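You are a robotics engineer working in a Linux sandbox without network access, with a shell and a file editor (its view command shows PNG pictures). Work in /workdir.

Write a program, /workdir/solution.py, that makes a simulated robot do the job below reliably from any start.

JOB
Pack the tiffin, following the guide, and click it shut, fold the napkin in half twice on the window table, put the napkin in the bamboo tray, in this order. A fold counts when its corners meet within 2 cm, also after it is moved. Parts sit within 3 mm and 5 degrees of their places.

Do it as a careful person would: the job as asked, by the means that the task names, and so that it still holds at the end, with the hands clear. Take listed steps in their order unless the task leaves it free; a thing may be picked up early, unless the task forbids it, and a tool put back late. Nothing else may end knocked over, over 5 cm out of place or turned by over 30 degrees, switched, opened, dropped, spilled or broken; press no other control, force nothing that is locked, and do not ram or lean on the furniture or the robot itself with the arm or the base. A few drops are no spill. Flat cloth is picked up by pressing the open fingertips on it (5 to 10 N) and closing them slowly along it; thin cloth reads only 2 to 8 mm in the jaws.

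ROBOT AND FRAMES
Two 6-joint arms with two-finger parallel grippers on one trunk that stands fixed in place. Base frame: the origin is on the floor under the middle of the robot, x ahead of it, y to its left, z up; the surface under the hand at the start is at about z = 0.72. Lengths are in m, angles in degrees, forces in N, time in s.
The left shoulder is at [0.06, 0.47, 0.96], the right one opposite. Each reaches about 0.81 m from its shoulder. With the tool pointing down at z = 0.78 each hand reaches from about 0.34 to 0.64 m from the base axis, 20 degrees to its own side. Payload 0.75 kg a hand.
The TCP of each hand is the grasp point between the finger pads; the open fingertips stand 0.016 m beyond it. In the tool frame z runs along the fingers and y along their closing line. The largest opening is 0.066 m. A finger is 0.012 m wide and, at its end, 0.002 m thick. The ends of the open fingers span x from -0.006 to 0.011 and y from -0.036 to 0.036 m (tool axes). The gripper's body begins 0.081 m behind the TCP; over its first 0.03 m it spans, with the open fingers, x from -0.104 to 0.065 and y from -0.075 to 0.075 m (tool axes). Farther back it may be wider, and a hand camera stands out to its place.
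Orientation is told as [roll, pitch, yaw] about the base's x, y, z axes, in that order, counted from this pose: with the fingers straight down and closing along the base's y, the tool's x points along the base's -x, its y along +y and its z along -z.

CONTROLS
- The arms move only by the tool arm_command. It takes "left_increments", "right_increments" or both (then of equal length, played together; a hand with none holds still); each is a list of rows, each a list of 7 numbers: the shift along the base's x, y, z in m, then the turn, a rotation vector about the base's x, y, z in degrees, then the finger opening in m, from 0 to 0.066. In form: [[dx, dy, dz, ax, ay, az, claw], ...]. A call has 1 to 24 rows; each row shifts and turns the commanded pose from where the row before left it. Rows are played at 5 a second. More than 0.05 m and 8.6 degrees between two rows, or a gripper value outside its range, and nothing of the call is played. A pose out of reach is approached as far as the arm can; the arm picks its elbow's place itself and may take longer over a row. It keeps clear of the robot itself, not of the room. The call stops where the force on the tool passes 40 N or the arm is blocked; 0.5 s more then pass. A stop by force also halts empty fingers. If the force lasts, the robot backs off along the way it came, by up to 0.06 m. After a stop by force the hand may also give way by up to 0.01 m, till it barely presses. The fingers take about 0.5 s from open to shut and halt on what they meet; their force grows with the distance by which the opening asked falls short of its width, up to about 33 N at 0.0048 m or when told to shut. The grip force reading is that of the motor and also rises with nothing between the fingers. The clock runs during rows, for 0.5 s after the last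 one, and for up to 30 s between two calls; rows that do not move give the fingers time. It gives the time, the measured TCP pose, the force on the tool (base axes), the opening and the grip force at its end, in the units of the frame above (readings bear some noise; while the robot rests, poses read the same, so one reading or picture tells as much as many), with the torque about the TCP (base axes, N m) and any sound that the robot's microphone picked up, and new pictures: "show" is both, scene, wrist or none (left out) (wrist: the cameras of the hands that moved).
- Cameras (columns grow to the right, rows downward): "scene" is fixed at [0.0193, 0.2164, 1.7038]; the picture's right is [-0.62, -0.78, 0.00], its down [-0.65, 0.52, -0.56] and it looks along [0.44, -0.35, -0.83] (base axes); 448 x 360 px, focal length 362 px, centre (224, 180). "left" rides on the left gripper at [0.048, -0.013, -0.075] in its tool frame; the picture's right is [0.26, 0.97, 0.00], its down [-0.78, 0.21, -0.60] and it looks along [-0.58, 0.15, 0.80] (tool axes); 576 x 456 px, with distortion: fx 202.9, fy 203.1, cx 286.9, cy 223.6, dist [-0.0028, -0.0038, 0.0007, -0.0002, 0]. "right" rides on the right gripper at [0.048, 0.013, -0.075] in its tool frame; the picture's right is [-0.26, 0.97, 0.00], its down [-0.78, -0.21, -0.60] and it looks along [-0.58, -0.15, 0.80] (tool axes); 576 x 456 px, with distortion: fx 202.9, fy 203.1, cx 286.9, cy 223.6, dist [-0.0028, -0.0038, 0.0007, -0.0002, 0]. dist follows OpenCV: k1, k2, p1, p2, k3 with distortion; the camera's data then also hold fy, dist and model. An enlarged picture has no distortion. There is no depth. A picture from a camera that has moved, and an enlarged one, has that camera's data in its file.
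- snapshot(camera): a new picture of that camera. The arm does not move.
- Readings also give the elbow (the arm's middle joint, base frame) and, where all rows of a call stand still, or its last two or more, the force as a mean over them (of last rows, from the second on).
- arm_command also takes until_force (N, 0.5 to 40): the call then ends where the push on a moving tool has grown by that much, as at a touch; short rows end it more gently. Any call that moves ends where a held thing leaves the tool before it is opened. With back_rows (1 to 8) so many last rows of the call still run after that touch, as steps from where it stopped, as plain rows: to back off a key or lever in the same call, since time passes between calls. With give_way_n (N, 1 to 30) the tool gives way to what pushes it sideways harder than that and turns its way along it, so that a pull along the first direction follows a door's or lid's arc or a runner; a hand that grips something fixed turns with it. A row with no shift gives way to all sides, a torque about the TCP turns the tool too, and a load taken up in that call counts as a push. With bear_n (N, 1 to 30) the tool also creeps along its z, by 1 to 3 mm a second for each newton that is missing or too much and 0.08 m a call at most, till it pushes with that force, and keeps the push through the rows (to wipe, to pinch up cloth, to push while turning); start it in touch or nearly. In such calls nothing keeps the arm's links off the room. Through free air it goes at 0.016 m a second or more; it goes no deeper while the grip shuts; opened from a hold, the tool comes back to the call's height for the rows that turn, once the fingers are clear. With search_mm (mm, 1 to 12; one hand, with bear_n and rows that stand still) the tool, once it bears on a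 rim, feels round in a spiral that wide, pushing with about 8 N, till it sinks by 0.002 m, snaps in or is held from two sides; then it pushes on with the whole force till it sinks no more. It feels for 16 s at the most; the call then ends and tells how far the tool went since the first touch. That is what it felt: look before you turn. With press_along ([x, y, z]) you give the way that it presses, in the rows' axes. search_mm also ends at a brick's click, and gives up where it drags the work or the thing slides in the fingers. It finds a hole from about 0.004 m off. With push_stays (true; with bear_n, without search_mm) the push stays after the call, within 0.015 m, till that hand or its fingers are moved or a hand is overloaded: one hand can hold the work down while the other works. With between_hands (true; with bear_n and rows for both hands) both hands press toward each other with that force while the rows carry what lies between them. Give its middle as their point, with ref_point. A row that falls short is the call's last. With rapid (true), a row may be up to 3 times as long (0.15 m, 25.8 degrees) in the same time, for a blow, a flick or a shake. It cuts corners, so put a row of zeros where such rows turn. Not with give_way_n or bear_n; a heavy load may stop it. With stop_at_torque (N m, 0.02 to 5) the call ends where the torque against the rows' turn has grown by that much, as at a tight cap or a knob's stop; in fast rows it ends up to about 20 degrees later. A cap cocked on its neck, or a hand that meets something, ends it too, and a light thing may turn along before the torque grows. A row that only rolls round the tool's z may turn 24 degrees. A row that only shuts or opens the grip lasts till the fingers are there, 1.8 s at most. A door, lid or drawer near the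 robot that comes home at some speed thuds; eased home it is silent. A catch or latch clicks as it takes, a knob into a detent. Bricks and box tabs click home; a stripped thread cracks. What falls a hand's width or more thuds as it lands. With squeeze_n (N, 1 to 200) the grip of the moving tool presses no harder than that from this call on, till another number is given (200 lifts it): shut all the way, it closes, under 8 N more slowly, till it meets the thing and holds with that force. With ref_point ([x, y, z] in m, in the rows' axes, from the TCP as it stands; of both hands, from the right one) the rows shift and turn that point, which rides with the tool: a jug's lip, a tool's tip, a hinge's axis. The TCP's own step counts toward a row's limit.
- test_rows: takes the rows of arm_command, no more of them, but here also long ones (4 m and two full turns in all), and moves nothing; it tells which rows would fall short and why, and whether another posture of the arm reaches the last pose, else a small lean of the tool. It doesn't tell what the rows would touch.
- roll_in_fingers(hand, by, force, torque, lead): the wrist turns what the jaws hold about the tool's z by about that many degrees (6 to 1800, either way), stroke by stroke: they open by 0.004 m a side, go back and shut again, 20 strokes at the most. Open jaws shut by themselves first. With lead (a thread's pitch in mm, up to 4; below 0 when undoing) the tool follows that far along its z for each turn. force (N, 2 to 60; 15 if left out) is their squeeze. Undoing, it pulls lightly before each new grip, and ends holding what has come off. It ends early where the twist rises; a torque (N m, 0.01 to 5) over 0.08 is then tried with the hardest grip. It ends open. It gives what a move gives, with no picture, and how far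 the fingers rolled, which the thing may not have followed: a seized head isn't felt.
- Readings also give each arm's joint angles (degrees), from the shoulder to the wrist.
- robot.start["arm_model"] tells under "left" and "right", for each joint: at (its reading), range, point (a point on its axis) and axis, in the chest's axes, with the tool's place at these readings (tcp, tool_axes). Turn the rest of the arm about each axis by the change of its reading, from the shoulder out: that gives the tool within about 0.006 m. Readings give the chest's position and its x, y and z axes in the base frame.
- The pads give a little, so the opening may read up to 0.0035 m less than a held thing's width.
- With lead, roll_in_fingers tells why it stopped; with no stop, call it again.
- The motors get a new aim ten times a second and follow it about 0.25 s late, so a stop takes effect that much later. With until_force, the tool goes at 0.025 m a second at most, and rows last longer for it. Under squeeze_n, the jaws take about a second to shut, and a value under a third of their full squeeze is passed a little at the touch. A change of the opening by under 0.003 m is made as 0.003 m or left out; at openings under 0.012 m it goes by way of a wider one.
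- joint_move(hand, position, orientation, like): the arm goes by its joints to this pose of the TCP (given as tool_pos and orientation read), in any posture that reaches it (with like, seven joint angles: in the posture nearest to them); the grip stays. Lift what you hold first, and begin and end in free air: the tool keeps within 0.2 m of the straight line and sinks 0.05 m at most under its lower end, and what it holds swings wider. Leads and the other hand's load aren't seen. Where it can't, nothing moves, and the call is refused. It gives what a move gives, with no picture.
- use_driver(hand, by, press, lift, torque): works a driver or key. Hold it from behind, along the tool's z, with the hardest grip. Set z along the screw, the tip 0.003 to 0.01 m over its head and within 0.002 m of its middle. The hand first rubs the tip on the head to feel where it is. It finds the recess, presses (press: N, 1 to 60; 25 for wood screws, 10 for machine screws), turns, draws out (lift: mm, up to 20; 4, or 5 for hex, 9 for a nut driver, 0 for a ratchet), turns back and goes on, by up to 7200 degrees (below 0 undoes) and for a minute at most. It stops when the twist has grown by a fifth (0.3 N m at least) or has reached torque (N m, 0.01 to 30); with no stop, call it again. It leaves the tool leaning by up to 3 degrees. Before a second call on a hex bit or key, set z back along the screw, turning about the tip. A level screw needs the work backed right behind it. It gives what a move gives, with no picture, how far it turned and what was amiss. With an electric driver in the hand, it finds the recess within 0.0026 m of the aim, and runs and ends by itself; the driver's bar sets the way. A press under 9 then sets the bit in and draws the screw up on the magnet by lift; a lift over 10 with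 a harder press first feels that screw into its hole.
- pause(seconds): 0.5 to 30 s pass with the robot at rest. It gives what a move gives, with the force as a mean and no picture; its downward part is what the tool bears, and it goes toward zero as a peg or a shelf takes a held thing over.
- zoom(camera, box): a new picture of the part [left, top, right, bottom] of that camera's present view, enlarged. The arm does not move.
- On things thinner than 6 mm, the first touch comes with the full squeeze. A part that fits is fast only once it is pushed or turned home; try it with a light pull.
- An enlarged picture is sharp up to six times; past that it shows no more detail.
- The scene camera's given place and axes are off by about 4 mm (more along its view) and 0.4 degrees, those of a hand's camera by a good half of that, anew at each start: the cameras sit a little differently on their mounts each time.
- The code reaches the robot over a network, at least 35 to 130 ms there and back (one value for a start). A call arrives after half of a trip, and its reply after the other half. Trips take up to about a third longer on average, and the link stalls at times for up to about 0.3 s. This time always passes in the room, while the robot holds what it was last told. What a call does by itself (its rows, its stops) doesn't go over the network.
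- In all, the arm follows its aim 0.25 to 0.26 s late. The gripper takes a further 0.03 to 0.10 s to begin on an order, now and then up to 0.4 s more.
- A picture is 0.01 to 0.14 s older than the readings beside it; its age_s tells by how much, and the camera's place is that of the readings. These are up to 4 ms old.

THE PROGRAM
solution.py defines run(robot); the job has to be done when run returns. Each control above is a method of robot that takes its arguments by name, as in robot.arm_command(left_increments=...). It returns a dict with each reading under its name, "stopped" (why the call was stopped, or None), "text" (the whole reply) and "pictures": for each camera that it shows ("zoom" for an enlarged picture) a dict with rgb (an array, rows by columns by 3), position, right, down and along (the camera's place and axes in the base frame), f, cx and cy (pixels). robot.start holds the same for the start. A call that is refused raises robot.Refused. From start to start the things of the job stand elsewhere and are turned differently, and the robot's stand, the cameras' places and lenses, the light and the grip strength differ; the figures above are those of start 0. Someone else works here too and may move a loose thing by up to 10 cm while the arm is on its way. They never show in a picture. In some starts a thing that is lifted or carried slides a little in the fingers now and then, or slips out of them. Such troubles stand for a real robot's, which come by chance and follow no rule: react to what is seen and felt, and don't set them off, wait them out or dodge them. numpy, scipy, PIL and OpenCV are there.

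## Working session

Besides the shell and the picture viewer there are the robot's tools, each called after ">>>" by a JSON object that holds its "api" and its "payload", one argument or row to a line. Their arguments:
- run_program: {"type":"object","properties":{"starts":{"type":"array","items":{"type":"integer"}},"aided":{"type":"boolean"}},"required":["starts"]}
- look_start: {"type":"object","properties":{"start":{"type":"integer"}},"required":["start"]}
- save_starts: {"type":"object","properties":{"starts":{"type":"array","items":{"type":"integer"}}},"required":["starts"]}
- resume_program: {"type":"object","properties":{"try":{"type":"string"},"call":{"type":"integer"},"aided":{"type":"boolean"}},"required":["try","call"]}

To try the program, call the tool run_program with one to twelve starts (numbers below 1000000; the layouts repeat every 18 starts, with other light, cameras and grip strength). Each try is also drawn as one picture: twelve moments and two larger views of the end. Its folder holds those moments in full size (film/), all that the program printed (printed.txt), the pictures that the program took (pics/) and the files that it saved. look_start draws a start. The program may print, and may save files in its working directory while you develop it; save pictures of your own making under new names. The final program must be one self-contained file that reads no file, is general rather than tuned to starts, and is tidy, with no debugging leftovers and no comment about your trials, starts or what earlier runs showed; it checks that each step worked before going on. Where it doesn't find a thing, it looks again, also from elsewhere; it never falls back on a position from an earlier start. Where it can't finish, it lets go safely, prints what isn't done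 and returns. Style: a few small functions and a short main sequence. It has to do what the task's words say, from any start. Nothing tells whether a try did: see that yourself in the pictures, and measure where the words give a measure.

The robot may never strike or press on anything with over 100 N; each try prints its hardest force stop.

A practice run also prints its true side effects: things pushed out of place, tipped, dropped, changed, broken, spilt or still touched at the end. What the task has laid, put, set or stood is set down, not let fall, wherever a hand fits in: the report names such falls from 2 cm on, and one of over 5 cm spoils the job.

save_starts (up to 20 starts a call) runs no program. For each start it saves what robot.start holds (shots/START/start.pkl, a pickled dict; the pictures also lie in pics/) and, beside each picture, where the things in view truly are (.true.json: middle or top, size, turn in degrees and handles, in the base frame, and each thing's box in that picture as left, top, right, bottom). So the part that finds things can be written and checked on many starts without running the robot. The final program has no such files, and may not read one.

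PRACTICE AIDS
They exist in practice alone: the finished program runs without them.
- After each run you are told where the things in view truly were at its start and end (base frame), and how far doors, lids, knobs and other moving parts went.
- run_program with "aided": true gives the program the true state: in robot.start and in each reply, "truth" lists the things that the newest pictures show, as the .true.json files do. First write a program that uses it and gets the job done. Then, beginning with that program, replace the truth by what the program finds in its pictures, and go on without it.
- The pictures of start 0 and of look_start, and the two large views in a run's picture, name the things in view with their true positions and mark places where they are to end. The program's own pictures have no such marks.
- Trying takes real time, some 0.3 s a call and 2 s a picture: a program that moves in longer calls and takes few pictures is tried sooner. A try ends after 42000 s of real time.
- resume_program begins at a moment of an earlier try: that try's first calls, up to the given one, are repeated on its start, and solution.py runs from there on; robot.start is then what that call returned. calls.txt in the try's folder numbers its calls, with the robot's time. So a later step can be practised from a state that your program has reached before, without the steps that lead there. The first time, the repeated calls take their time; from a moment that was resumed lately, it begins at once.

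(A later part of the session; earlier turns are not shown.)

```bash
cd /workdir && python3 an38.py runs/153_start* 2>&1 | tail; python3 an37.py | grep '^    '; cat src/70_napkin.py | head -330
```

```text
runs/153_start1 
runs/153_start10 
runs/153_start15 
runs/153_start17 
runs/153_start2 
runs/153_start4 n2 s0.33 st0.066 l0.80 | n3 s0.44 st0.015 l1.09
runs/153_start6 
runs/153_start9 n2 s0.70 st0.082 l0.72 | n3 s0.44 st0.021 l1.08
     0.003 0.12 0.054 [ -0.5 -21.   -1. ]
     0.008 0.25 0.054 [ -1.4 -22.2  -1.2]
     0.003 0.25 0.028 [ 1.4  1.  -0.7]
     0.008 0.19 0.033 [ 2.1  0.5 -0.9]
     0.003 0.2 0.034 [ 1.6  0.2 -0.8]
     0.008 0.22 0.035 [ 1.6 -0.2 -0.9]
     0.003 0.18 0.054 [-0.1 -2.9 -0.8]
     0.008 0.18 0.054 [-0.2 -2.9 -0.8]


# ---------------------------------------------------------------- the napkin

NAPKIN, CHECKS = 0.26, 0.028                   # its side, and the period of its pattern
TABLE_EDGE = 0.22                              # from the board's middle to the table's near edge
PRESS = dict(bear_n=9, press_along=[0, 0, -1])
LIGHT_PRESS = dict(PRESS, bear_n=4)

# The first fold: the opening for the pinch, where the crease is laid, from which way, and the path (way, height, lean).
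RIDGE, FIRST_END, FIRST_WAY = 0.035, np.array([0.372, -0.005, TABLE_Z]), np.radians(-160)
BRUSH = ((-0.185, 0.145, 0.25), (-0.18, 0.13, 0.25), (-0.1, 0.105, 0.25), (-0.06, 0.085, 0.25), (-0.02, 0.055, 0.2), (0, 0.014, 0.15))

# The second fold: its way, the hands' leans from each other, and the path that lifts the hem (backward, height, lean).
SECOND_WAY, APART = np.radians(-60), (-0.33, 0.56)
LIFT = ((0, 0.04, 0.1), (0.05, 0.1, 0.4), (0.095, 0.16, 0.7), (0.115, 0.125, 0.7), (0.107, 0.1, 0.6), (0.08, 0.07, 0.25))
STUB, INSET, SPAN = 0.021, 0.013, 0.067        # the left fingertips: from the hem, from the open edge, from the right ones

# The path that draws the napkin into the tray (from its middle, height, lean).
INTO_TRAY = ((-0.16, 0.18, 0), (-0.15, 0.127, 0), (-0.1, 0.087, 0.1), (-0.06, 0.057, 0.2), (-0.02, 0.037, 0.3),
             (0.025, 0.012, 0.4), (0.04, 0.009, 0.7))

# The rectangle round the napkin. Once folded, its axes point away from the open corner, the first one near these bearings.
Box = namedtuple("Box", "middle sides angle axes")
BEARINGS = (0.0, FIRST_WAY, np.radians(148))


class Cloth:
    """Where some views show the napkin, on a plan round a point."""

    def __init__(self, views, centre, half=0.16, z=TABLE_Z + 0.002):
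        self.plan = Plan(centre[:2], half, 0.001)
        votes = sum(self.vote(view, z) for view in views)
        mask = cv2.morphologyEx(np.uint8(votes > 0), cv2.MORPH_OPEN, disc(2))
        _, patches, sizes, _ = cv2.connectedComponentsWithStats(cv2.morphologyEx(mask, cv2.MORPH_CLOSE, disc(4)))
        self.mask = (patches > 0) & (sizes[patches, cv2.CC_STAT_AREA] > 1000)
        self.points = self.plan.xy[self.mask]
        if not len(self.points):
            raise Mishap("the napkin is not in sight")
        rim = self.mask & (cv2.dilate(np.uint8((votes < 0) & ~self.mask), disc(1)) > 0)
        slope = np.stack(np.gradient(cv2.GaussianBlur(np.float32(self.mask), (0, 0), 3)), -1)
        self.rim, self.outward = self.plan.xy[rim], -unit(slope[rim] + 1e-9)

    def vote(self, view, z):
        """Above 0 for cloth (red checks, and what is not as yellow as wood beside them), below 0 for none."""
        rgb, seen = self.plan.lay(view, view.rgb, z)
        red, green, blue = np.moveaxis(rgb, 2, 0)
        total = rgb.sum(2) + 20
        seen = (seen > 0.5) & (total > 0.3 * np.percentile(total, 95))
        yellow = (green - blue) / total
        checks = cv2.erode(np.uint8(seen & ((red - 2 * green + blue) / total > 0.1)), disc(2))
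        if checks.sum() < 50:
            return -1.0 * seen
        near = cv2.dilate(checks, disc(26)) > 0
        pale = np.median(yellow[seen & (cv2.morphologyEx(checks, cv2.MORPH_CLOSE, disc(14)) > 0)])
        wood = np.float32(seen & (yellow > pale + 0.025))
        around = cv2.blur(yellow * wood, (61, 61)) / (cv2.blur(wood, (61, 61)) + 1e-6)
        cloth = near & (yellow < pale + np.maximum(0.025, 0.5 * (around - pale)))
        return seen * np.where(cloth | (checks > 0), 1.0, -0.9)

    def recentre(self, box):
        """A box's middle, moved so that its sides lie on the edges in sight."""
        middle = box.middle
        for axis, half in zip(box.axes, box.sides / 2):
            facing, along = self.outward @ axis[:2], (self.rim - middle[:2]) @ axis[:2]
            shifts = [np.median(along[sign * facing > 0.9]) - sign * half for sign in (1, -1) if (sign * facing > 0.9).sum() > 25]
            if shifts:                                                # where the checks fade in the glare, an edge is false
                middle = middle + axis * (np.mean(shifts) if np.ptp(shifts) < 0.015 else min(shifts, key=abs))
        return middle

    def box(self, near):
        """The rectangle that fits it, with its first axis near a bearing."""
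        angle = near + wrap(np.angle(((self.outward @ [1, 1j]) ** 4).sum()) / 4 - near, np.pi / 2)
        axes = turn(angle * UP).T[:2]
        along = self.points @ axes[:, :2].T
        low, high = np.percentile(along, [5, 95], axis=0)
        return Box(at((low + high) / 2 @ axes, TABLE_Z), (high - low) / 0.9, angle, axes)


def redness(view, point, ahead, steps, across):
    """How red the table looks, and whether it is seen, on a grid of steps ahead of a point and across."""
    grid = at(point, TABLE_Z + 0.001) + steps[:, None, None] * ahead + across[:, None] * np.cross(UP, ahead)
    pixels = view.project(grid)
    rgb = sample(view.rgb, pixels)
    return rgb @ [1, -2, 1] / (rgb.sum(2) + 20), sample(view.free, pixels) > 0.5


def stripes(view, point, ahead, span):
    """How far a point lies past the beginning of a red stripe, judged from the checks within a span of it."""
    steps, across = np.arange(-span, span, 0.001), np.arange(-0.03, 0.03, 0.001)
    red, seen = redness(view, point, ahead, steps, across)
    phases = 2 * np.pi / CHECKS * np.stack(np.meshgrid(steps, across, indexing="ij"), -1)[seen]
    waves = np.linalg.lstsq(np.c_[np.sin(phases), np.cos(phases), np.ones(len(phases))], red[seen], rcond=None)[0]
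    return np.arctan2(waves[2], waves[0]) * CHECKS / (2 * np.pi)


def hem(view, point, outward):
    """How far outward of a point the checks end."""
    steps, across = np.arange(-0.045, 0.045, 0.001), np.arange(-0.021, 0.021, 0.001)
    red, seen = redness(view, point, outward, steps, across)
    red, count = np.minimum(red, 0.12), seen.sum(1, keepdims=True) + 1e-6
    pattern = (np.abs(red - (red * seen).sum(1, keepdims=True) / count) * seen / count).sum(1)
    clear = count[:, 0] > 26
    last = np.cumsum(clear * np.clip(pattern - 0.018, -0.005, 0.008)).argmax()
    if not 5 < last < len(steps) - 4 or not clear[last - 2:last + 4].all():
        raise Mishap("the napkin's edge is not in sight")
    return steps[last]


def weave(view, point, way):
    """The bearing, near a guess, along which the checks run round a point."""
    steps, ways = np.arange(-0.036, 0.0361, 0.002), way + np.radians(np.arange(-20, 20.1, 0.5))
    red, seen = redness(view, point, heading(0), steps, steps)
    places, red = np.stack(np.meshgrid(steps, steps, indexing="ij"), -1)[seen], np.minimum(red[seen], 0.12)
    strength = sum(np.abs((red - red.mean()) @ np.exp(2j * np.pi / CHECKS * places @ [np.cos(ways + a), np.sin(ways + a)])) for a in (0, np.pi / 2))
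    return ways[strength.argmax()]


def find_corner(view, corner, way, end):
    """An open corner near a guess, at the far (1) or near (-1) end of the doubled napkin; and the way that this lies."""
    for _ in range(2):
        way = weave(view, corner - 0.04 * (end * heading(way) + heading(way + np.pi / 2)), way)
        outwards = end * heading(way), heading(way + np.pi / 2)
        for outward, other in (outwards, outwards[::-1]):
            corner = corner + outward * hem(view, corner - 0.026 * other, outward)
    return corner, way


def table_edge(arm):
    """A point of the table's free left edge, and its bearing: a line that two views show at the same place."""
    plan, slants, arm.opening = Plan((0.45, 0.32), (0.12, 0.08), 0.001), np.radians(np.arange(-4, 4.1, 0.5)), OPEN
    for x in (0.38, 0.43):
        scores = []
        for y, z in ((0.2, 0.93), (0.28, 0.9)):
            arm.move(*arm.reaching(np.array([x, y, z]), hand_pose(0)))
            view = look(arm)
            layers, seen = plan.lay(view, view.layers, TABLE_Z)
            step = np.minimum(np.linalg.norm(np.gradient(layers, axis=1), axis=2), 0.1) * cv2.erode(seen, disc(2))
            i, j = np.indices(step.shape)
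            scores.append([map_coordinates(step, [i, j + slant * (i - len(i) // 2)], order=1).mean(0) for slant in slants])
        score = np.min(scores, 0)
        k, j = np.unravel_index(score.argmax(), score.shape)
        DEBUG("table", plan.xy[len(i) // 2, j], slants[k], score.max() / np.median(score))
        if score.max() > 4 * np.median(score):
            return at(plan.xy[len(i) // 2, j], TABLE_Z), slants[k]
    raise Trouble("the table's edge is not to be found")


def folds(box):
    """How often the napkin is folded, by its size; None if it lies in no such shape."""
    for count, sides in enumerate(((1, 1), (0.5, 1), (0.5, 0.5))):
        if np.abs(box.sides - NAPKIN * np.array(sides)).max() < 0.03:
            return count


def survey(arm, guess):
    """The napkin's box from two views of one hand, taken over it; and the first view."""
    arm.opening = OPEN
    for elsewhere in ([0.4, -0.05], [0.4, 0.2], [0.55, 0.1], [0.3, 0.05], [0.45, 0.1]):
        views = []
        for yaw in (0.0, -np.pi / 2):
            spot = arm.shoulder + limited(at(guess - 0.03 * heading(yaw) - arm.shoulder, 0), 0.56)
            arm.move(*arm.reaching(at(spot, TABLE_Z + 0.22), hand_pose(yaw)))
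            views.append(look(arm))
        centre, guess = guess, at(elsewhere, TABLE_Z)
        with suppress(Mishap):
            cloth = Cloth(views, centre, 0.33)
            box = cloth.box(BEARINGS[folds(cloth.box(FIRST_WAY)) or 0])
            DEBUG("survey", box)
            if gap(box.middle, centre) < 0.08:
                return box, views[0]
            guess = box.middle
    raise Trouble("the napkin is not to be found")


def hover(poses, box, red):
    """Bring the hands over their poses, and correct these by the edges and the stripes seen from there."""
    for arm, (pos, rot) in poses.items():
        arm.move(*arm.reaching(pos + rot @ TIP + 0.18 * UP, rot))
    settle({arm: arm.reaching(pos + rot @ TIP + 0.09 * UP, rot) for arm, (pos, rot) in poses.items()}, 0.01)
    better = {}
    for arm, (pos, rot) in poses.items():
        view = look(arm)
        shift = Cloth([view], arm.tip, 0.19).recentre(box) - box.middle
        DEBUG("hover", {arm: shift})
        if np.linalg.norm(shift) > 0.025:
            raise Mishap("the napkin has moved")
        better[arm] = pos + shift - red * stripes(view, pos + shift + rot @ TIP, red, 0.042), rot
    return better


def lift_off(arms, height):
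    """Take the push off pressing hands and raise them straight up."""
    goals = {arm: arm.pos + height * UP for arm in arms}
    play({arm: [[*0.004 * unit(at(arm.pos - arm.shoulder, 0)) + 0.012 * UP, 0, 0, 0, arm.opening]] for arm in arms})
    for _ in range(16):
        if low := [arm for arm in arms if arm.pos[2] < goals[arm][2] - 0.0015]:
            play({arm: [[*at(0.5 * (goals[arm] - arm.pos), max(0.003, height / 2)), 0, 0, 0, arm.opening]] for arm in low})


def rock(slopes, push):
    """Turn pressed hands about their fingertips till the lines between these have such slopes; give the slopes and heights."""
    rows = {}
    for arm, slope in slopes.items():
        spin = (slope - arm.rot[2, 1]) * np.cross(arm.rot[:, 1], UP)
        rows[arm] = [[*np.cross(arm.rot @ TIP, spin), *np.degrees(spin), arm.opening]] + [[0] * 6 + [arm.opening]] * 2
    play(rows, **push)
    return np.array([(arm.rot[2, 1], arm.tip[2]) for arm in slopes]).T


def even_out(arms, push, tilt):
    """Rock pressed hands to feel where they stand lowest, on both fingertips, and leave them so or tilted from there."""
    (up, first), (down, second) = [rock(dict.fromkeys(arms, slope), push) for slope in (0.055, -0.055)]
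    level = np.clip((up + down) / 2 - (first - second) / [arm.opening + 0.004 for arm in arms], -0.04, 0.04) + tilt
    for _ in range(3):
        if np.abs(rock(dict(zip(arms, level)), push)[0] - level).max() < 0.005:
            break
    DEBUG("level", arms, level)


def press_on(poses, push=PRESS, tilt=0.0):
    """Set the open fingertips on the cloth at these poses and, unless tilt is None, level them."""
    creep = {arm: 0.004 * unit(at(pos - arm.shoulder, 0)) for arm, (pos, _) in poses.items()}
    for height in (0.03, 0.014):
        settle({arm: (pos - creep[arm] + height * UP, rot) for arm, (pos, rot) in poses.items()}, height / 8)
    play({arm: [[*-creep[arm] / 9, 0, 0, 0, arm.opening]] * 9 for arm in poses}, **push)
    if tilt is not None:
        even_out(poses, push, tilt)


def press_astride(poses, red):
    """Press the fingertips on, evenly on both sides of a middle line where a red stripe begins."""
    for tolerance in (0.003, 0.0035, 0.004, CHECKS):
        press_on(poses)
        misses = {arm: stripes(look(arm), arm.tip, red, 0.042) for arm in poses}
        DEBUG("pressed", misses)
        poses = {arm: (pos - 0.7 * misses[arm] * red, rot) for arm, (pos, rot) in poses.items() if abs(misses[arm]) > tolerance}
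        if not poses:
            return
        lift_off(poses, 0.016)


def stroke(openings):
    """Move each hand's pressed fingertips through its openings."""
    play({arm: [[0] * 6 + [width] for width in widths] for arm, widths in openings.items()}, **PRESS)
    for arm, widths in openings.items():
        arm.opening = widths[-1]


def pinch_layer(arms, thickness=0.004):
    """With the fingertips pressed on, pinch up a single layer."""
    stroke({arm: [*np.arange(arm.opening - 0.004, 0.0105, -0.004), 0, 0, 0] for arm in arms})
    for _ in range(3):
        if halted := [arm for arm in arms if arm.width > thickness]:
            DEBUG("shut", arms, [])
            stroke({arm: (0.026, 0.026, 0, 0, 0) for arm in halted})
    DEBUG("shut", arms, [])


def gathered(arm, red):
    """How much cloth a pinch has taken up, by the stripes on both sides of it."""
    view = look(arm)
    behind, ahead = (wrap(stripes(view, arm.tip + side * 0.04 * red, red, 0.021) - side * 0.056, CHECKS) for side in (-1, 1))
    DEBUG("gathered", arm, behind, ahead)
    return 0.032 + ahead - behind


def carry(holds, ahead, places, step=0.02):
    """Take what the hands hold through places: each a point for its middle, a turn and a backward lean. Give the last poses.

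    holds gives each hand's fingertips and orientation for the middle at the origin and no turn. The hands
    lean, also for their reach, about the held crease, which lies across the bearing `ahead`.
    """
    ways = {arm: [] for arm in holds}
    for point, spin, lean in places:
        for arm, (tip, rot) in holds.items():
            tip, toward = point + turn(spin * UP) @ tip, ahead + spin
            rot = leaning(-lean, toward) @ turn(spin * UP) @ rot
            ways[arm].append(arm.reaching(tip, rot, toward + np.pi * (heading(toward) @ (tip - arm.shoulder) < 0)))
    sweep(ways, step)
    return {arm: way[-1] for arm, way in ways.items()}


def drape(poses, ahead, end, toward):
    """Lift pinched cloth till it hangs, turn its side `ahead` toward a bearing, brush it along and lay it flat up to `end`."""
    start, spin = at(np.mean([arm.tip for arm in poses], 0), TABLE_Z), wrap(toward - ahead)
    holds = {arm: (at(arm.tip - start + 0.002 * unit(at(arm.tip - start, 0)), 0), rot) for arm, (_, rot) in poses.items()}
    (begin, _, lean), *slope = [(end + way * heading(toward) + height * UP, spin, lean) for way, height, lean in BRUSH]
    settle(carry(holds, ahead, [(start + 0.03 * UP, 0, 0)]), 0.003)
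    DEBUG("lifted", holds)
    carry(holds, ahead, [(at(start + (begin - start) * k, begin[2]), spin * k, lean * k) for k in (0, 0.25, 0.5, 0.75, 1, 1, 1)])
    DEBUG("hang", toward)
    settle(carry(holds, ahead, slope, 0.012), 0.004)
    DEBUG("down", toward)
    let_go(poses, toward)
    DEBUG("left", toward)


def let_go(arms, toward):
    """Open the fingers a little, and tip the ridge over forward on the way up."""
    for arm in arms:
        arm.opening = 0.02
    play({arm: [[0] * 6 + [w] for w in (0.012, 0.02)] for arm in arms})
    sweep({arm: [arm.reaching(arm.tip + way * heading(toward) + rise * away(arm.rot), arm.rot) for way, rise in ((0.02, 0.02), (0.025, 0.08))]
           for arm in arms}, 0.01)


def slide_napkin(arm, pose, shift, spin=0.0):
    """Press the open fingertips on the napkin, and draw and turn it on the table."""
    arm.opening, (pos, rot) = OPEN, pose
    arm.move(pos + 0.07 * UP, rot)
    press_on({arm: pose}, LIGHT_PRESS if spin else PRESS)
    DEBUG("see", "on")
    for _ in range(4):
        rest, twist = at(pos + shift - arm.pos, 0), spin - turn_between(rot, arm.rot)[2]
        count = round(max(np.linalg.norm(rest) / 0.008, abs(twist) / 0.07))
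        if count:
            play({arm: [[*rest / count, 0, 0, np.degrees(twist) / count, OPEN]] * count}, **LIGHT_PRESS)
    lift_off([arm], 0.016)
    arm.move(arm.pos + 0.06 * UP)


def line_ends(left, right, box):
    """The hands' poses at both ends of the middle line that runs across the table; None if these are out of easy reach."""
    poses = {}
    for arm, yaw in ((left, box.angle - np.pi / 2), (right, box.angle + np.pi / 2)):
        poses[arm] = pos, rot = arm.reaching(box.middle - heading(yaw) * (box.sides[1] / 2 - 0.03), hand_pose(yaw, 0.21, yaw), yaw)
        if pos[0] < 0.29 or rot[2, 2] > -0.85 or any(arm.posture(pos + rise * UP, rot, 0.08) is None for rise in (0, 0.1)):
            return None
    return poses
```

```bash
cd /workdir && python3 - <<'E'
s=open('src/50_things.py').read()
old=s[s.index('    def stain(self, views):'):s.index('def edge_field')]
new='''    def hue(self, views):
        """Its colour in these views; a doubtful one if they hardly show it."""
        colours, skin = [], self.pos + self.shape.skin @ self.rot.T
        for view in views:
            pixels, seen = view.project(skin), True
            if self.shape.skin is WALL:
                seen = (unit(view.pos - skin) * unit((skin - self.pos) * [1, 1, 0])).sum(1) > 0.3
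            colours.append(sample(view.rgb, pixels)[seen & (sample(view.free, pixels) > 0.5)])
        colours = np.vstack(colours)
        hues = -np.diff(colours) / (colours.sum(1, keepdims=True) + 20)
        return np.median(hues, 0) if len(hues) > 4 else np.add(self.shape.hue, (0.08, 0))

    def stain(self, views):
        """How far its colour in these views is from that of its kind."""
        return np.linalg.norm(self.hue(views) - self.shape.hue)


'''
s=s.replace(old,new)
s=s.replace('''        wedged = thing.kind == "roti" and thing.pos[2] > BOARD_Z + 0.03 and best.stain([view]) < 0.045   # its sides hardly show
        seen = best.support > (0.12 if wedged else 0.35)
''','''        beside = [roti.hue([view]) for roti in self.all("roti") if roti is not thing and gap(roti.pos, best.pos) < 0.032]
        wedged = thing.kind == "roti" and beside and gap(best.hue([view]), np.mean(beside, 0)) < 0.03     # its sides hardly show
        seen = best.support > (0.1 if wedged else 0.35)
''')
open('src/50_things.py','w').write(s)
E
./build.sh; cat > an38.py <<'E'
from off import *
import sys,gc
for run in sys.argv[1:]:
  d=load(run+'/state.pkl',int(run.split('start')[1]),slice(44,53) if '157_start38' in run else slice(0,45))
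  out=[]
  for i,v in enumerate(d.views):
    ro=[d.thing(o) for o in v.truth if 'roti' in o['name'] and .77<o['centre'][2]<.81]; red=[d.thing(o) for o in v.truth if 'red' in o['name']]
    if len(ro)>=2 and red and v.width>.06 and gap(v.tcp,red[0].pos)<.03 and v.tcp[2]<.94:
        goal=red[0].pos+(0.010+FLOOR-0.046)*UP
        f=max([Thing('roti',goal,ro[0].yaw).fit([v],reach=reach) for reach in (.003,.008)],key=lambda t:t.support)
        o=sorted(ro,key=lambda t:-gap(t.pos,goal))[:2]
        out.append('n%d s%.2f dh%.3f off%d'%(len(ro),f.support,gap(f.hue([v]),np.mean([k.hue([v]) for k in o],0)),1e3*gap(f.pos,goal)))
  print(run,' | '.join(out)); del d; gc.collect()
E
python3 an38.py runs/156_start* runs/153_start[49] runs/157_start38 2>&1 | tail -30
```

```text
runs/156_start0 n2 s0.36 dh0.086 off1 | n3 s0.19 dh0.007 off1 | n3 s0.00 dh0.003 off0 | n3 s0.00 dh0.007 off2
runs/156_start13 n2 s0.22 dh0.089 off4 | n3 s0.20 dh0.012 off0 | n3 s0.00 dh0.001 off0 | n3 s0.01 dh0.004 off14
runs/156_start4 n2 s0.13 dh0.084 off3 | n3 s0.23 dh0.004 off0 | n3 s0.00 dh0.002 off0 | n3 s0.00 dh0.002 off8
runs/156_start9 n2 s0.13 dh0.094 off1 | n3 s0.27 dh0.005 off1 | n3 s0.00 dh0.007 off0 | n3 s0.01 dh0.043 off19
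runs/153_start4 n2 s0.33 dh0.087 off6 | n3 s0.44 dh0.009 off3 | n3 s0.00 dh0.001 off0 | n3 s0.00 dh0.001 off0 | n3 s0.00 dh0.002 off0
runs/153_start9 n2 s0.70 dh0.094 off2 | n3 s0.44 dh0.004 off3 | n3 s0.00 dh0.009 off0 | n3 s0.00 dh0.007 off0 | n3 s0.15 dh0.007 off26 | n3 s0.13 dh0.063 off4
runs/157_start38 n2 s0.25 dh0.076 off2 | n3 s0.25 dh0.008 off1 | n3 s0.22 dh0.007 off0 | n3 s0.18 dh0.007 off3
```

```bash
cd /workdir && sed -n 330,620p src/70_napkin.py
```

```text
    return poses


def first_fold(left, right, box, red):
    """Pinch both ends of the middle line, let the halves hang together, and draw them toward the robot."""
    poses, left.opening, right.opening = line_ends(left, right, box), RIDGE, RIDGE
    aims = hover(poses, box, red)
    for _ in range(3):
        press_astride(aims, red)
        pinch_layer(aims)
        aims = {arm: aim for arm, aim in aims.items() if arm.width < 0.0008 or abs(gathered(arm, red) - 0.032) > 0.007}
        if not aims:
            return drape(poses, box.angle + np.pi, FIRST_END, FIRST_WAY)
        stroke(dict.fromkeys(aims, np.arange(0.012, 0.05, 0.006)))
        lift_off(aims, 0.016)
        for arm in aims:
            arm.grip(RIDGE)
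    raise Mishap("the napkin is not in the fingers")


def beside(corner, way, ahead, inward):
    """A point of the doubled napkin: ahead of an open corner along the way that it lies, and inward from its open edge."""
    return at(corner + ahead * heading(way) - inward * heading(way + np.pi / 2), TABLE_Z)


def overhang(arm, box, near, length):
    """Slide the napkin till its left end stands out so far past the table's edge; give its open corner and its way."""
    edge, slant = table_edge(arm)
    out, way = heading(slant + np.pi / 2), slant - np.radians(87)
    goal = edge + (max(near + 0.15, 0.41) - edge[0]) * heading(slant) + length * out
    corner, lies = box.middle - box.sides / 2 @ box.axes, wrap(box.angle + np.pi / 2)
    for slack in (-0.002, 0.005, 0.007):
        spot = beside(corner, lies, 0.045, 0.055)
        shift = beside(goal, way, 0.045, 0.055) - spot
        slide_napkin(arm, tip_pose(spot, hand_pose(lies + np.pi)), shift + slack * np.sign(shift @ out) * out, way - lies)
        arm.move(*tip_pose(goal + 0.075 * UP, hand_pose(slant)))
        corner, lies = find_corner(look(arm), goal, way, -1)
        DEBUG("slid", corner - goal)
        if -0.003 < (corner - goal) @ out < 0.008:
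            return corner, way
    raise Mishap("the napkin does not slide to the table's edge")


def pinch_faces(arm, spot, way):
    """Take all layers that overhang the table by their faces, with the fingertips at spot, and stand the hand up over the table."""
    def pose(ahead, height, lean=1.3):
        return tip_pose(spot + ahead * heading(way) + height * UP, hand_pose(way + np.pi / 2, lean, way))

    arm.opening = 0.06
    arm.move(*pose(-0.06, 0.07))
    arm.move(*pose(-0.05, 0), within=0.002)
    arm.move(*pose(0, 0.001), step=0.008, within=0.0015)
    arm.grip(0.012, 6, squeeze_n=200)
    arm.grip(0.0)
    arm.grip(0.0)
    DEBUG("face", arm)
    if arm.width < 0.0005:
        raise Mishap("the napkin's corner is not in the fingers")
    sweep({arm: [pose(0.015 * share, 0.005, 1.3 - share) for share in (0, 0.5, 1)]}, 0.01)


def draw_back(left, right, corner, way, goal):
    """Press on the far end and draw the napkin back on to the table, the held corner following."""
    right.opening = 0.04
    pos, rot = right.reaching(beside(corner, way, 0.23, 0.075), hand_pose(way + np.radians(150)))
    right.move(*right.reaching(pos + 0.12 * UP, rot))
    press_on({right: (pos, rot)}, LIGHT_PRESS)
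    ends = {right: (beside(goal, SECOND_WAY, 0.23, 0.075), hand_pose(np.pi / 2, 0.1, np.pi / 2)),
            left: (beside(goal, SECOND_WAY, STUB, INSET), hand_pose(SECOND_WAY + np.pi / 2, 0.25, SECOND_WAY))}
    starts = {arm: (arm.tip, arm.rot) for arm in ends}
    for share in (0.25, 0.5, 0.75, 1, 1):
        rows = {}
        for arm, (tip, rot) in starts.items():
            pos, rot = tip_pose(tip + share * (ends[arm][0] - tip), turn(share * turn_between(rot, ends[arm][1])) @ rot)
            rows[arm] = [[*at(pos - arm.pos, 0) / 6, *np.degrees(turn_between(arm.rot, rot)) / 6, arm.opening]] * 6
        play(rows, **LIGHT_PRESS)
    lift_off([right], 0.016)
    lift_off([left], 0.006)
    right.move(*right.reaching(right.tip + 0.07 * UP, right.rot))


def pinch_edge(arm, rot, edge, inward, depth):
    """Stand an edge up in the jaws: one fingertip holds the cloth this deep inside while the other scoops; tell whether it is held."""
    arm.opening = 0.034
    press_on({arm: tip_pose(edge + (depth - arm.opening / 2) * inward, rot)}, tilt=0.025 * rot[:, 1] @ inward)
    widths = [*np.arange(0.03, 0.0105, -0.004), 0, 0]
    play({arm: [[*0.0025 * inward, 0, 0, 0, width] for width in widths] + [[0] * 7] * 2}, **PRESS)
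    arm.opening = 0.0
    lift_off([arm], 0.01)
    DEBUG("raised", arm)
    return 0.0005 < arm.width < 0.003 or arm.width > 0.006            # between these, the edge has doubled over


def pinch_hem(arm, rot, spot, way):
    """Pinch the hem near this point, found by sight."""
    ahead = heading(way)
    for depth in (0.025, 0.029, 0.037):
        arm.opening = OPEN
        arm.move(*arm.reaching(spot + 0.035 * ahead + 0.06 * UP, rot))
        shift = hem(look(arm), beside(spot, way, 0, -0.014), -ahead)
        DEBUG("end", shift)
        if pinch_edge(arm, rot, spot - shift * ahead, ahead, depth):
            return
        arm.grip(0.03, 3)
        arm.move(arm.pos + 0.03 * UP)
    raise Mishap("the napkin's hem is not in the fingers")


def hem_poses(left, right, tip, way, lean):
    """Both hands' poses on the taut hem, the left fingertips at tip: leant apart, and backward as far as the reach allows."""
    rots = [leaning(-lean, way) @ hand_pose(way + np.pi / 2, side, way + np.pi / 2) for side in APART]
    return {left: left.reaching(tip, rots[0], way),
            right: right.reaching(tip - (SPAN + 0.01) * heading(way + np.pi / 2) + 0.002 * UP, rots[1])}


def lay_over(left, right, way):
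    """Lift the held hem, which draws the far end nearer, and lay it on that end; give that corner and the way."""
    start, back, way = left.tip, -heading(way - 0.15), way - 0.08
    poses = [hem_poses(left, right, at(start + length * back, TABLE_Z + height), way, lean) for length, height, lean in LIFT]
    sweep({arm: [both[arm] for both in poses] for arm in (left, right)}, 0.015)
    for inward, height, lean in ((0, 0.07, 0.25), (INSET, 0.038, 0.31), (INSET, 0.007, 0.36)):
        view = look(left)
        points = Cloth([view], left.tip + 0.08 * heading(way), 0.1).points
        far = at(points[(points @ heading(way + np.pi / 4)[:2]).argmax()], TABLE_Z)
        way = weave(view, beside(far, way, -0.04, 0.04), way) if height > 0.01 else way
        DEBUG("far", far, way)
        spot = beside(far, way, -0.011 - height, inward)              # on this slope the flap neither pleats nor drags
        settle(hem_poses(left, right, spot + height * UP, way, lean), 0.002 + height / 20)
    DEBUG("set", left, way)
    return far, way


def slip_out(arms, way):
    """Open a little and withdraw forward, so that the standing hem falls that way."""
    for opening, ahead, rise in ((0.008, 0.007, 0.006), (0.02, 0.016, 0.01), (0.02, 0.015, 0.012)):
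        for arm in arms:
            arm.opening = opening
        sweep({arm: [arm.reaching(arm.tip + ahead * heading(way) + rise * UP, arm.rot, way)] for arm in arms}, 0.005)


def smooth(arm, spot, way):
    """Hold the cloth down with one fingertip while the other strokes the standing hem flat."""
    arm.opening = 0.012
    press_on({arm: arm.reaching(spot, hand_pose(way + np.pi / 2, 0.06, way), way)}, LIGHT_PRESS, tilt=None)
    widths = np.arange(0.018, 0.061, 0.006)
    play({arm: [[*0.003 * heading(way), 0, 0, 0, width] for width in widths]}, **LIGHT_PRESS)
    arm.opening = widths[-1]
    lift_off([arm], 0.016)


def second_fold(left, right, box, near):
    """Take the doubled napkin's left end in both hands and lay it on the other end; give its middle."""
    corner, way = overhang(left, box, near, STUB + 0.004)
    pinch_faces(left, beside(corner, way, STUB, INSET), way)
    draw_back(left, right, corner, way, beside(np.array([max(near + 0.02, 0.295), 0.125, 0]), SECOND_WAY, 0, -NAPKIN / 2))
    way, corner = SECOND_WAY, beside(left.tip, SECOND_WAY, -STUB, -INSET)
    DEBUG("back", corner, way)
    rots = [hand_pose(way + np.pi / 2, side, way + np.pi / 2) for side in APART]
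    left.move(*tip_pose(at(left.tip, TABLE_Z + 0.01), rots[0]), step=0.01)
    pinch_hem(right, rots[1], beside(corner, way, 0, INSET + SPAN), way)
    far, way = lay_over(left, right, way)
    slip_out((left, right), way)
    DEBUG("up", left, way)
    right.move(*right.reaching(right.tip + 0.06 * UP + 0.08 * heading(way - 0.5), right.rot))
    smooth(left, beside(far, way, -0.048, 0.018), way)
    left.opening = OPEN
    left.move(*left.reaching(far + 0.075 * UP, hand_pose(way + np.pi / 2)))
    DEBUG("folded", far, way)
    return beside(far, way, -NAPKIN / 4, NAPKIN / 4)


def hand_over(left, right):
    """Lift the napkin by the held corner and pass it to the right hand, which takes all four layers beside the left."""
    start, steps = left.tip, ([0, -0.01, 0.04], [-0.02, -0.05, 0.12], [-0.02, -0.08, 0.21])
    sweep({left: [left.reaching(start + step, left.rot) for step in steps]}, 0.015)
    left.move(*tip_pose(np.array([0.4, 0.0, 0.94]), hand_pose(-np.pi / 2, 0.75, -np.pi / 2)), step=0.02, within=0.004)
    (inward, _, down), rot = left.rot.T, left.rot @ turn([0, np.pi / 2, 0])
    right.opening = OPEN
    right.move(*tip_pose(left.tip + 0.013 * down - 0.08 * inward, rot), within=0.003)
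    DEBUG("see", "before", right)
    for depth, least in ((0, 0.0024), (0.01, 0.0005)):
        right.move(*tip_pose(left.tip + (0.013 + depth / 3) * down + depth * inward, rot), step=0.01, within=0.0015)
        right.grip(0.0, 6, squeeze_n=200)
        DEBUG("passed", right)
        if right.width > least:
            left.grip(0.014, 2)
            left.move(left.pos - 0.06 * down, step=0.01)
            return park(left)
        right.grip(0.04, 2)
    raise Mishap("the napkin is not in the right hand")


def put_napkin(bench, tray):
    """Draw the hanging napkin over the tray's right rim, lay it flat inside and let go."""
    arm = bench.arm

    def pose(along, height, lean):
        return tip_pose(at(tray.pos + along * heading(way) + 0.022 * heading(way + np.pi / 2), TRAY_FLOOR + height), hand_pose(way - np.pi / 2, -lean, way))

    way = np.pi / 2
    for _ in range(3):
        place = tray.pos
        arm.move(*pose(0, 0.19, 0), step=0.02)
        if bench.confirm(tray, look(arm)) and gap(place, tray.pos) < 0.03:
            break
    DEBUG("entry", tray)
    way = wrap(tray.yaw, np.pi / 2) + np.pi / 2
    sweep({arm: [pose(*place) for place in INTO_TRAY]}, 0.012)
    settle({arm: pose(*INTO_TRAY[-1])}, 0.003)
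    DEBUG("laid", way)
    slip_out([arm], way)
    arm.move(arm.pos + 0.1 * UP)
    DEBUG("stowed", way)


def start_over(left, right, mishap):
    print(f"napkin: {mishap}; trying again")
    DEBUG("mishap", mishap)
    retire(right)
    retire(left)


def fold_napkin(left, right, near):
    """Fold the napkin twice, going by how it is seen to lie; give its box."""
    box, view = survey(left, np.array([near + 0.2, 0.1, TABLE_Z]))
    for _ in range(8):
        guess = box.middle
        if folds(box) is None:
            raise Trouble("the napkin is crumpled")
        if folds(box) == 2:
            return box
        try:
            if folds(box) == 1:
                guess = second_fold(left, right, box, near)
            elif line_ends(left, right, box):
                first_fold(left, right, box, box.axes[0] * np.sign(CHECKS / 4 - abs(stripes(view, box.middle, box.axes[0], 0.1))))
                guess = FIRST_END - 0.06 * heading(FIRST_WAY)
            else:
                guess = np.array([max(0.39, near + 0.16), 0.08, TABLE_Z])
                shift = guess - box.middle
                slide_napkin(left, left.reaching(box.middle + 0.07 * unit(shift), hand_pose(wrap(bearing(shift), np.pi))), shift)
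        except Mishap as mishap:
            start_over(left, right, mishap)
        park(right)
        box, view = survey(left, guess)
    raise Trouble("the napkin does not let itself be folded")


def fetch_napkin(left, right, box, near):
    """Take the folded napkin by its four corners at the table's edge, and pass it to the right hand."""
    for _ in range(3):
        guess = box.middle
        try:
            corner, way = overhang(left, box, near, STUB + 0.007)
            guess = beside(corner, way, NAPKIN / 4, NAPKIN / 4)
            pinch_faces(left, beside(corner, way, STUB + 0.003, 0.027), way)
            return hand_over(left, right)
        except Mishap as mishap:
            start_over(left, right, mishap)
        box, _ = survey(left, guess)
        if folds(box) != 2:
            break
    raise Trouble("the folded napkin cannot be taken")


def stow_napkin(bench):
    """Lay the held napkin in the tray, and see that it lies folded and well inside."""
    arm, (tray,) = bench.arm, bench.all("tray")
    put_napkin(bench, tray)
    for _ in range(3):
        view = look_down(bench, tray.pos, TRAY_FLOOR + 0.17)
        bench.confirm(tray, view)
        box = Cloth([view], tray.pos, 0.11, TRAY_FLOOR + 0.004).box(tray.yaw)
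        shift = at(tray.pos - box.middle, 0)
        DEBUG("in tray", box, shift)
        if folds(box) != 2:
            break
        if np.abs(box.axes @ shift).max() < 0.025:
            return
        slide_napkin(arm, arm.reaching(at(box.middle + 0.03 * unit(shift), TRAY_FLOOR), arm.rot), shift)
    raise Trouble("the napkin does not lie folded in the tray")
```

```bash
cd /workdir
cat t_common.py t_h.py t_tif.py t70.py > t.py; ./build.sh t.py; DRY=1 python3 dry.py 10 2>&1 | grep -v near! | tail -5; cat t_h.py
```

```text
TROUBLE the board is not to be found
dry ok 66.6 25
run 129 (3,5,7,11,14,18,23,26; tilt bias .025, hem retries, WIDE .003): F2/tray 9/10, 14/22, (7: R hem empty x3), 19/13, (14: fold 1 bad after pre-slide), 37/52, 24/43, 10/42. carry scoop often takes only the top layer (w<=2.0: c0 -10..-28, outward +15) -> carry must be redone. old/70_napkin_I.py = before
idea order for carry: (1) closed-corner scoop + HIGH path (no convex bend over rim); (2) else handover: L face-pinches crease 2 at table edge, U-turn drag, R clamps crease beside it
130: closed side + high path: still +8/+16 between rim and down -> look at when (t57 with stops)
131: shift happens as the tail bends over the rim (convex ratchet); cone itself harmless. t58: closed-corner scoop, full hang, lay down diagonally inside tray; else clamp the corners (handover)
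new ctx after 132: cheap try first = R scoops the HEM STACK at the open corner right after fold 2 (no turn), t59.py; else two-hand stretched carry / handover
137 (t59, resume 135_start3/258): hem-stack scoop depth .025 takes only the top pair
138: deeper hem-stack scoop jams. -> HANDOVER: turn +69 (open side to +y), reuse overhang/pinch_corner, hang, R face-pinches hem stack ~50mm from corner, drags over -y rim toward +y, lean .7 (old/70_napkin_J.py = before)
139: 33mm overhang of 4 layers droops -> jam; keep 20
140: handover itself works; L stub 17 missed the top layer -> overhang 30, wide-open pinch from below
def hooks(d):
    L,R=d.L,d.R; d.ims=[]; d.stage=1; m=lambda v:str((np.array(v)*1e3).round().astype(int).tolist()).replace(' ',''); p=lambda *a:print(*a,end=' ')
    def add(im,tag):
        im=cv2.resize(im[...,::-1].clip(0,255).astype(np.uint8),(280,224)); cv2.putText(im,tag,(3,14),0,.5,(255,0,0),2); d.ims.append(im); n=(len(d.ims)+4)//5
        cv2.imwrite('m.png',np.vstack([np.hstack((d.ims+[d.ims[0]*0]*5)[5*i:5*i+5]) for i in range(n)]))
    def cam(A,tag): add(d.look(A,tag).rgb[20:360,75:500],tag)
    def pic(tag,h=.12): add(d.scene(at(corners(d).mean(0),.74),h)['pictures']['zoom']['rgb'],tag)
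    def mx(): c=corners(d); return round(1e3*max(np.linalg.norm(u-q) for u in c for q in c))
    def pairs(way):
        c=corners(d); B=np.array([heading(way),heading(way+np.pi/2)]); i=np.argsort(c@heading(way)); a,b=sorted(i[:2]),sorted(i[2:]); d.order=(a,b)
        return m([B@(c[a[1]]-c[a[0]]),B@(c[b[1]]-c[b[0]])])
    def four(way):
        c=corners(d); B=np.array([heading(way),heading(way+np.pi/2),UP]); a,b=getattr(d,'order',([0,3],[1,2])); return m((c[a]-c[b].mean(0))@B.T)
    def dbg(tag,*a):
        if DRY:
            if tag in('face','back','far','set','up','folded','mishap','passed','laid','stowed'): print(tag,*['%s %s q%s l%d'%(A.side[0],m(A.tip),np.degrees(A.q).round().astype(int),np.degrees(np.arccos(-A.rot[2,2]))) for A in (L,R)],a if tag=='mishap' else '')
            return
        if tag=='survey': return p('box',*([m(a[0].middle[:2]),round(np.degrees(a[0].angle))] if d.stage!=2 else []),m(a[0].sides))
        if tag=='hover': return np.linalg.norm(list(a[0].values()))>.008 and p('hov',m([v[:2] for v in a[0].values()]))
        if tag=='pressed': return p(''.join('%s%+.0f'%(A.side[0],v*1e3) for A,v in a[0].items()))
        if tag=='shut': return p('w',*['%.1f'%(A.width*1e3) for A in a[0]])
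        if tag=='level': return 0 and p('~'+''.join('%s%+.1f/%+.1f'%(A.side[0],np.degrees(v),np.degrees(A.rot[2,1]-v)) for A,v in zip(*a)))
        if tag=='gathered': return p('<%s%+.0f,%.0f>'%(a[0].side[0],(a[1]+a[2])/2*1e3,(.032+a[2]-a[1])*1e3))
        if tag=='see': return (cam(a[1],a[0]),p(a[0],'M%d'%mx())) if len(a)>1 else None
        if tag=='hang': d.look(L); c=corners(d); return p('hang',m([c[1,2]-c[2,2],c[0,2]-c[3,2]]))
        if tag=='table': return p('table',m(a[0][1]),'%.1f %.0f'%(np.degrees(a[1]),a[2]))
        if tag=='slid': return p('slid',m(a[0][:2]))
        if tag=='face': cam(L,tag); c=corners(d); return p('face %.1f'%(L.width*1e3),'M%d'%mx() if d.stage>2 else m([(L.tip-mine(d,u))@L.rot[:,2] for u in c if gap(u,L.tip)<.08]))
        if tag=='passed': cam(R,tag); return p('passed %.1f'%(R.width*1e3),'M%d'%mx())
        if tag=='laid': cam(R,tag); return p('laid M%d'%mx())
        if tag=='stowed': d.look(R); pic('tray',.16); return print('TRAY',four(a[0]),'MAX',mx(),m((np.array(d.true('napkin')[0]['centre'])-d.true('bamboo tray')[0]['centre'])),d.true('napkin')[0]['lies_open'],'t=%.0f'%R.reply['t'])
        if tag=='in tray': return print('in tray',m(a[0].sides),m(a[1][:2]))
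        if tag=='back': return p('back',pairs(a[1]))
        if tag=='drawn': return p('d%+.0f'%(a[0]*1e3))
        if tag=='end': return p('end',m(a[0]))
        if tag=='far': c=corners(d); d.k=c[:,2].argsort()[:2]; d.c=c[d.k].mean(0); return p('far',m(a[0][:2]),round(np.degrees(a[1])),'d%.0f'%((a[0]-L.tip)@heading(a[1])*1e3))
        if tag=='set': cam(L,tag); return p('moved',m((corners(d)[d.k].mean(0)-d.c)[:2]),'b%.0f'%np.degrees(-L.rot[:,2]@heading(a[1])),'set',four(a[1]))
        if tag=='up': a[0] is L and cam(L,tag); return a[0] is L and p('up',four(a[1]))
        if tag=='folded': d.stage=3; cam(L,tag); return print('\n  F2',four(a[1]),'MAX',mx())
        if tag=='raised': cam(R,tag); return p('w%.1f'%(R.width*1e3),*([four(np.pi/2)] if d.stage==3 else []))
        if tag=='entry':
            t=mine(d,d.true('bamboo tray')[0]['centre']); return p('tray',m((t-a[0].pos)[:2]),'%.2f'%a[0].support)
        if tag=='mishap':
            pic(tag,.2); d.mishaps=getattr(d,'mishaps',0)+1
            if d.mishaps>globals().get('RETRIES',0): raise Trouble('stop')
            return
        if tag=='left':
            d.look(R if d.stage==3 else L)
            if d.stage==1: pic('fold1',.18); print('\n  F1',pairs(a[0]+np.pi/2))
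            d.stage+=1
    def look(arm): return d.look(arm)
    globals().update(DEBUG=dbg,look=look)
    if DRY:
        y=float(os.environ.get('YAW',0)); bx=lambda p,s,a:Box(p,np.array(s),a,turn(a*UP).T[:2]); d.boxes=[bx(P(*eval(os.environ.get('AT','.4,.07')),.72),(.26,.26),y),bx(P(.417,.01,.72),(.13,.26),FIRST_WAY+y/3),bx(P(.365,.195,.72),(.13,.13),D(125)),bx(P(.36,-.32,.72),(.13,.13),0),bx(P(.36,-.28,.72),(.13,.13),0)]
        class Fake:
            def __init__(s,*a): s.points=np.array([[.438,.17]])
            def box(s,n): return d.boxes[0]
            def recentre(s,b): return b.middle
        def srv(arm,guess,inner=survey):
            b=d.boxes[0]; print('survey',m(guess),m(b.middle)); r=inner(arm,b.middle); d.boxes.pop(0); return r
        globals().update(survey=srv,Cloth=Fake,stripes=lambda *a:0,gathered=lambda *a:.032,hem=lambda *a:0,weave=lambda v,p,w:w,table_edge=lambda arm:(arm.move(*arm.reaching(P(.38,.28,.9),hand_pose(0))),(P(.45,float(os.environ.get('Y',.3)),TABLE_Z),0))[1])
def resumed(robot,folder):
    import glob
    VAR=eval(open('/workdir/var.txt').read()); k=int(open('/workdir/k.txt').read()); open('/workdir/k.txt','w').write(str(k+1)); V=VAR[k%len(VAR)]; globals().update(V)
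    r=robot.snapshot(camera='scene'); f='/workdir/runs/%s/state.pkl'%globals().get('FROM',folder)
    d=Dev(robot,f); d.note(r); hooks(d)
    for A in (d.L,d.R): A.opening=A.width*(A.width>.005)
    return d
```

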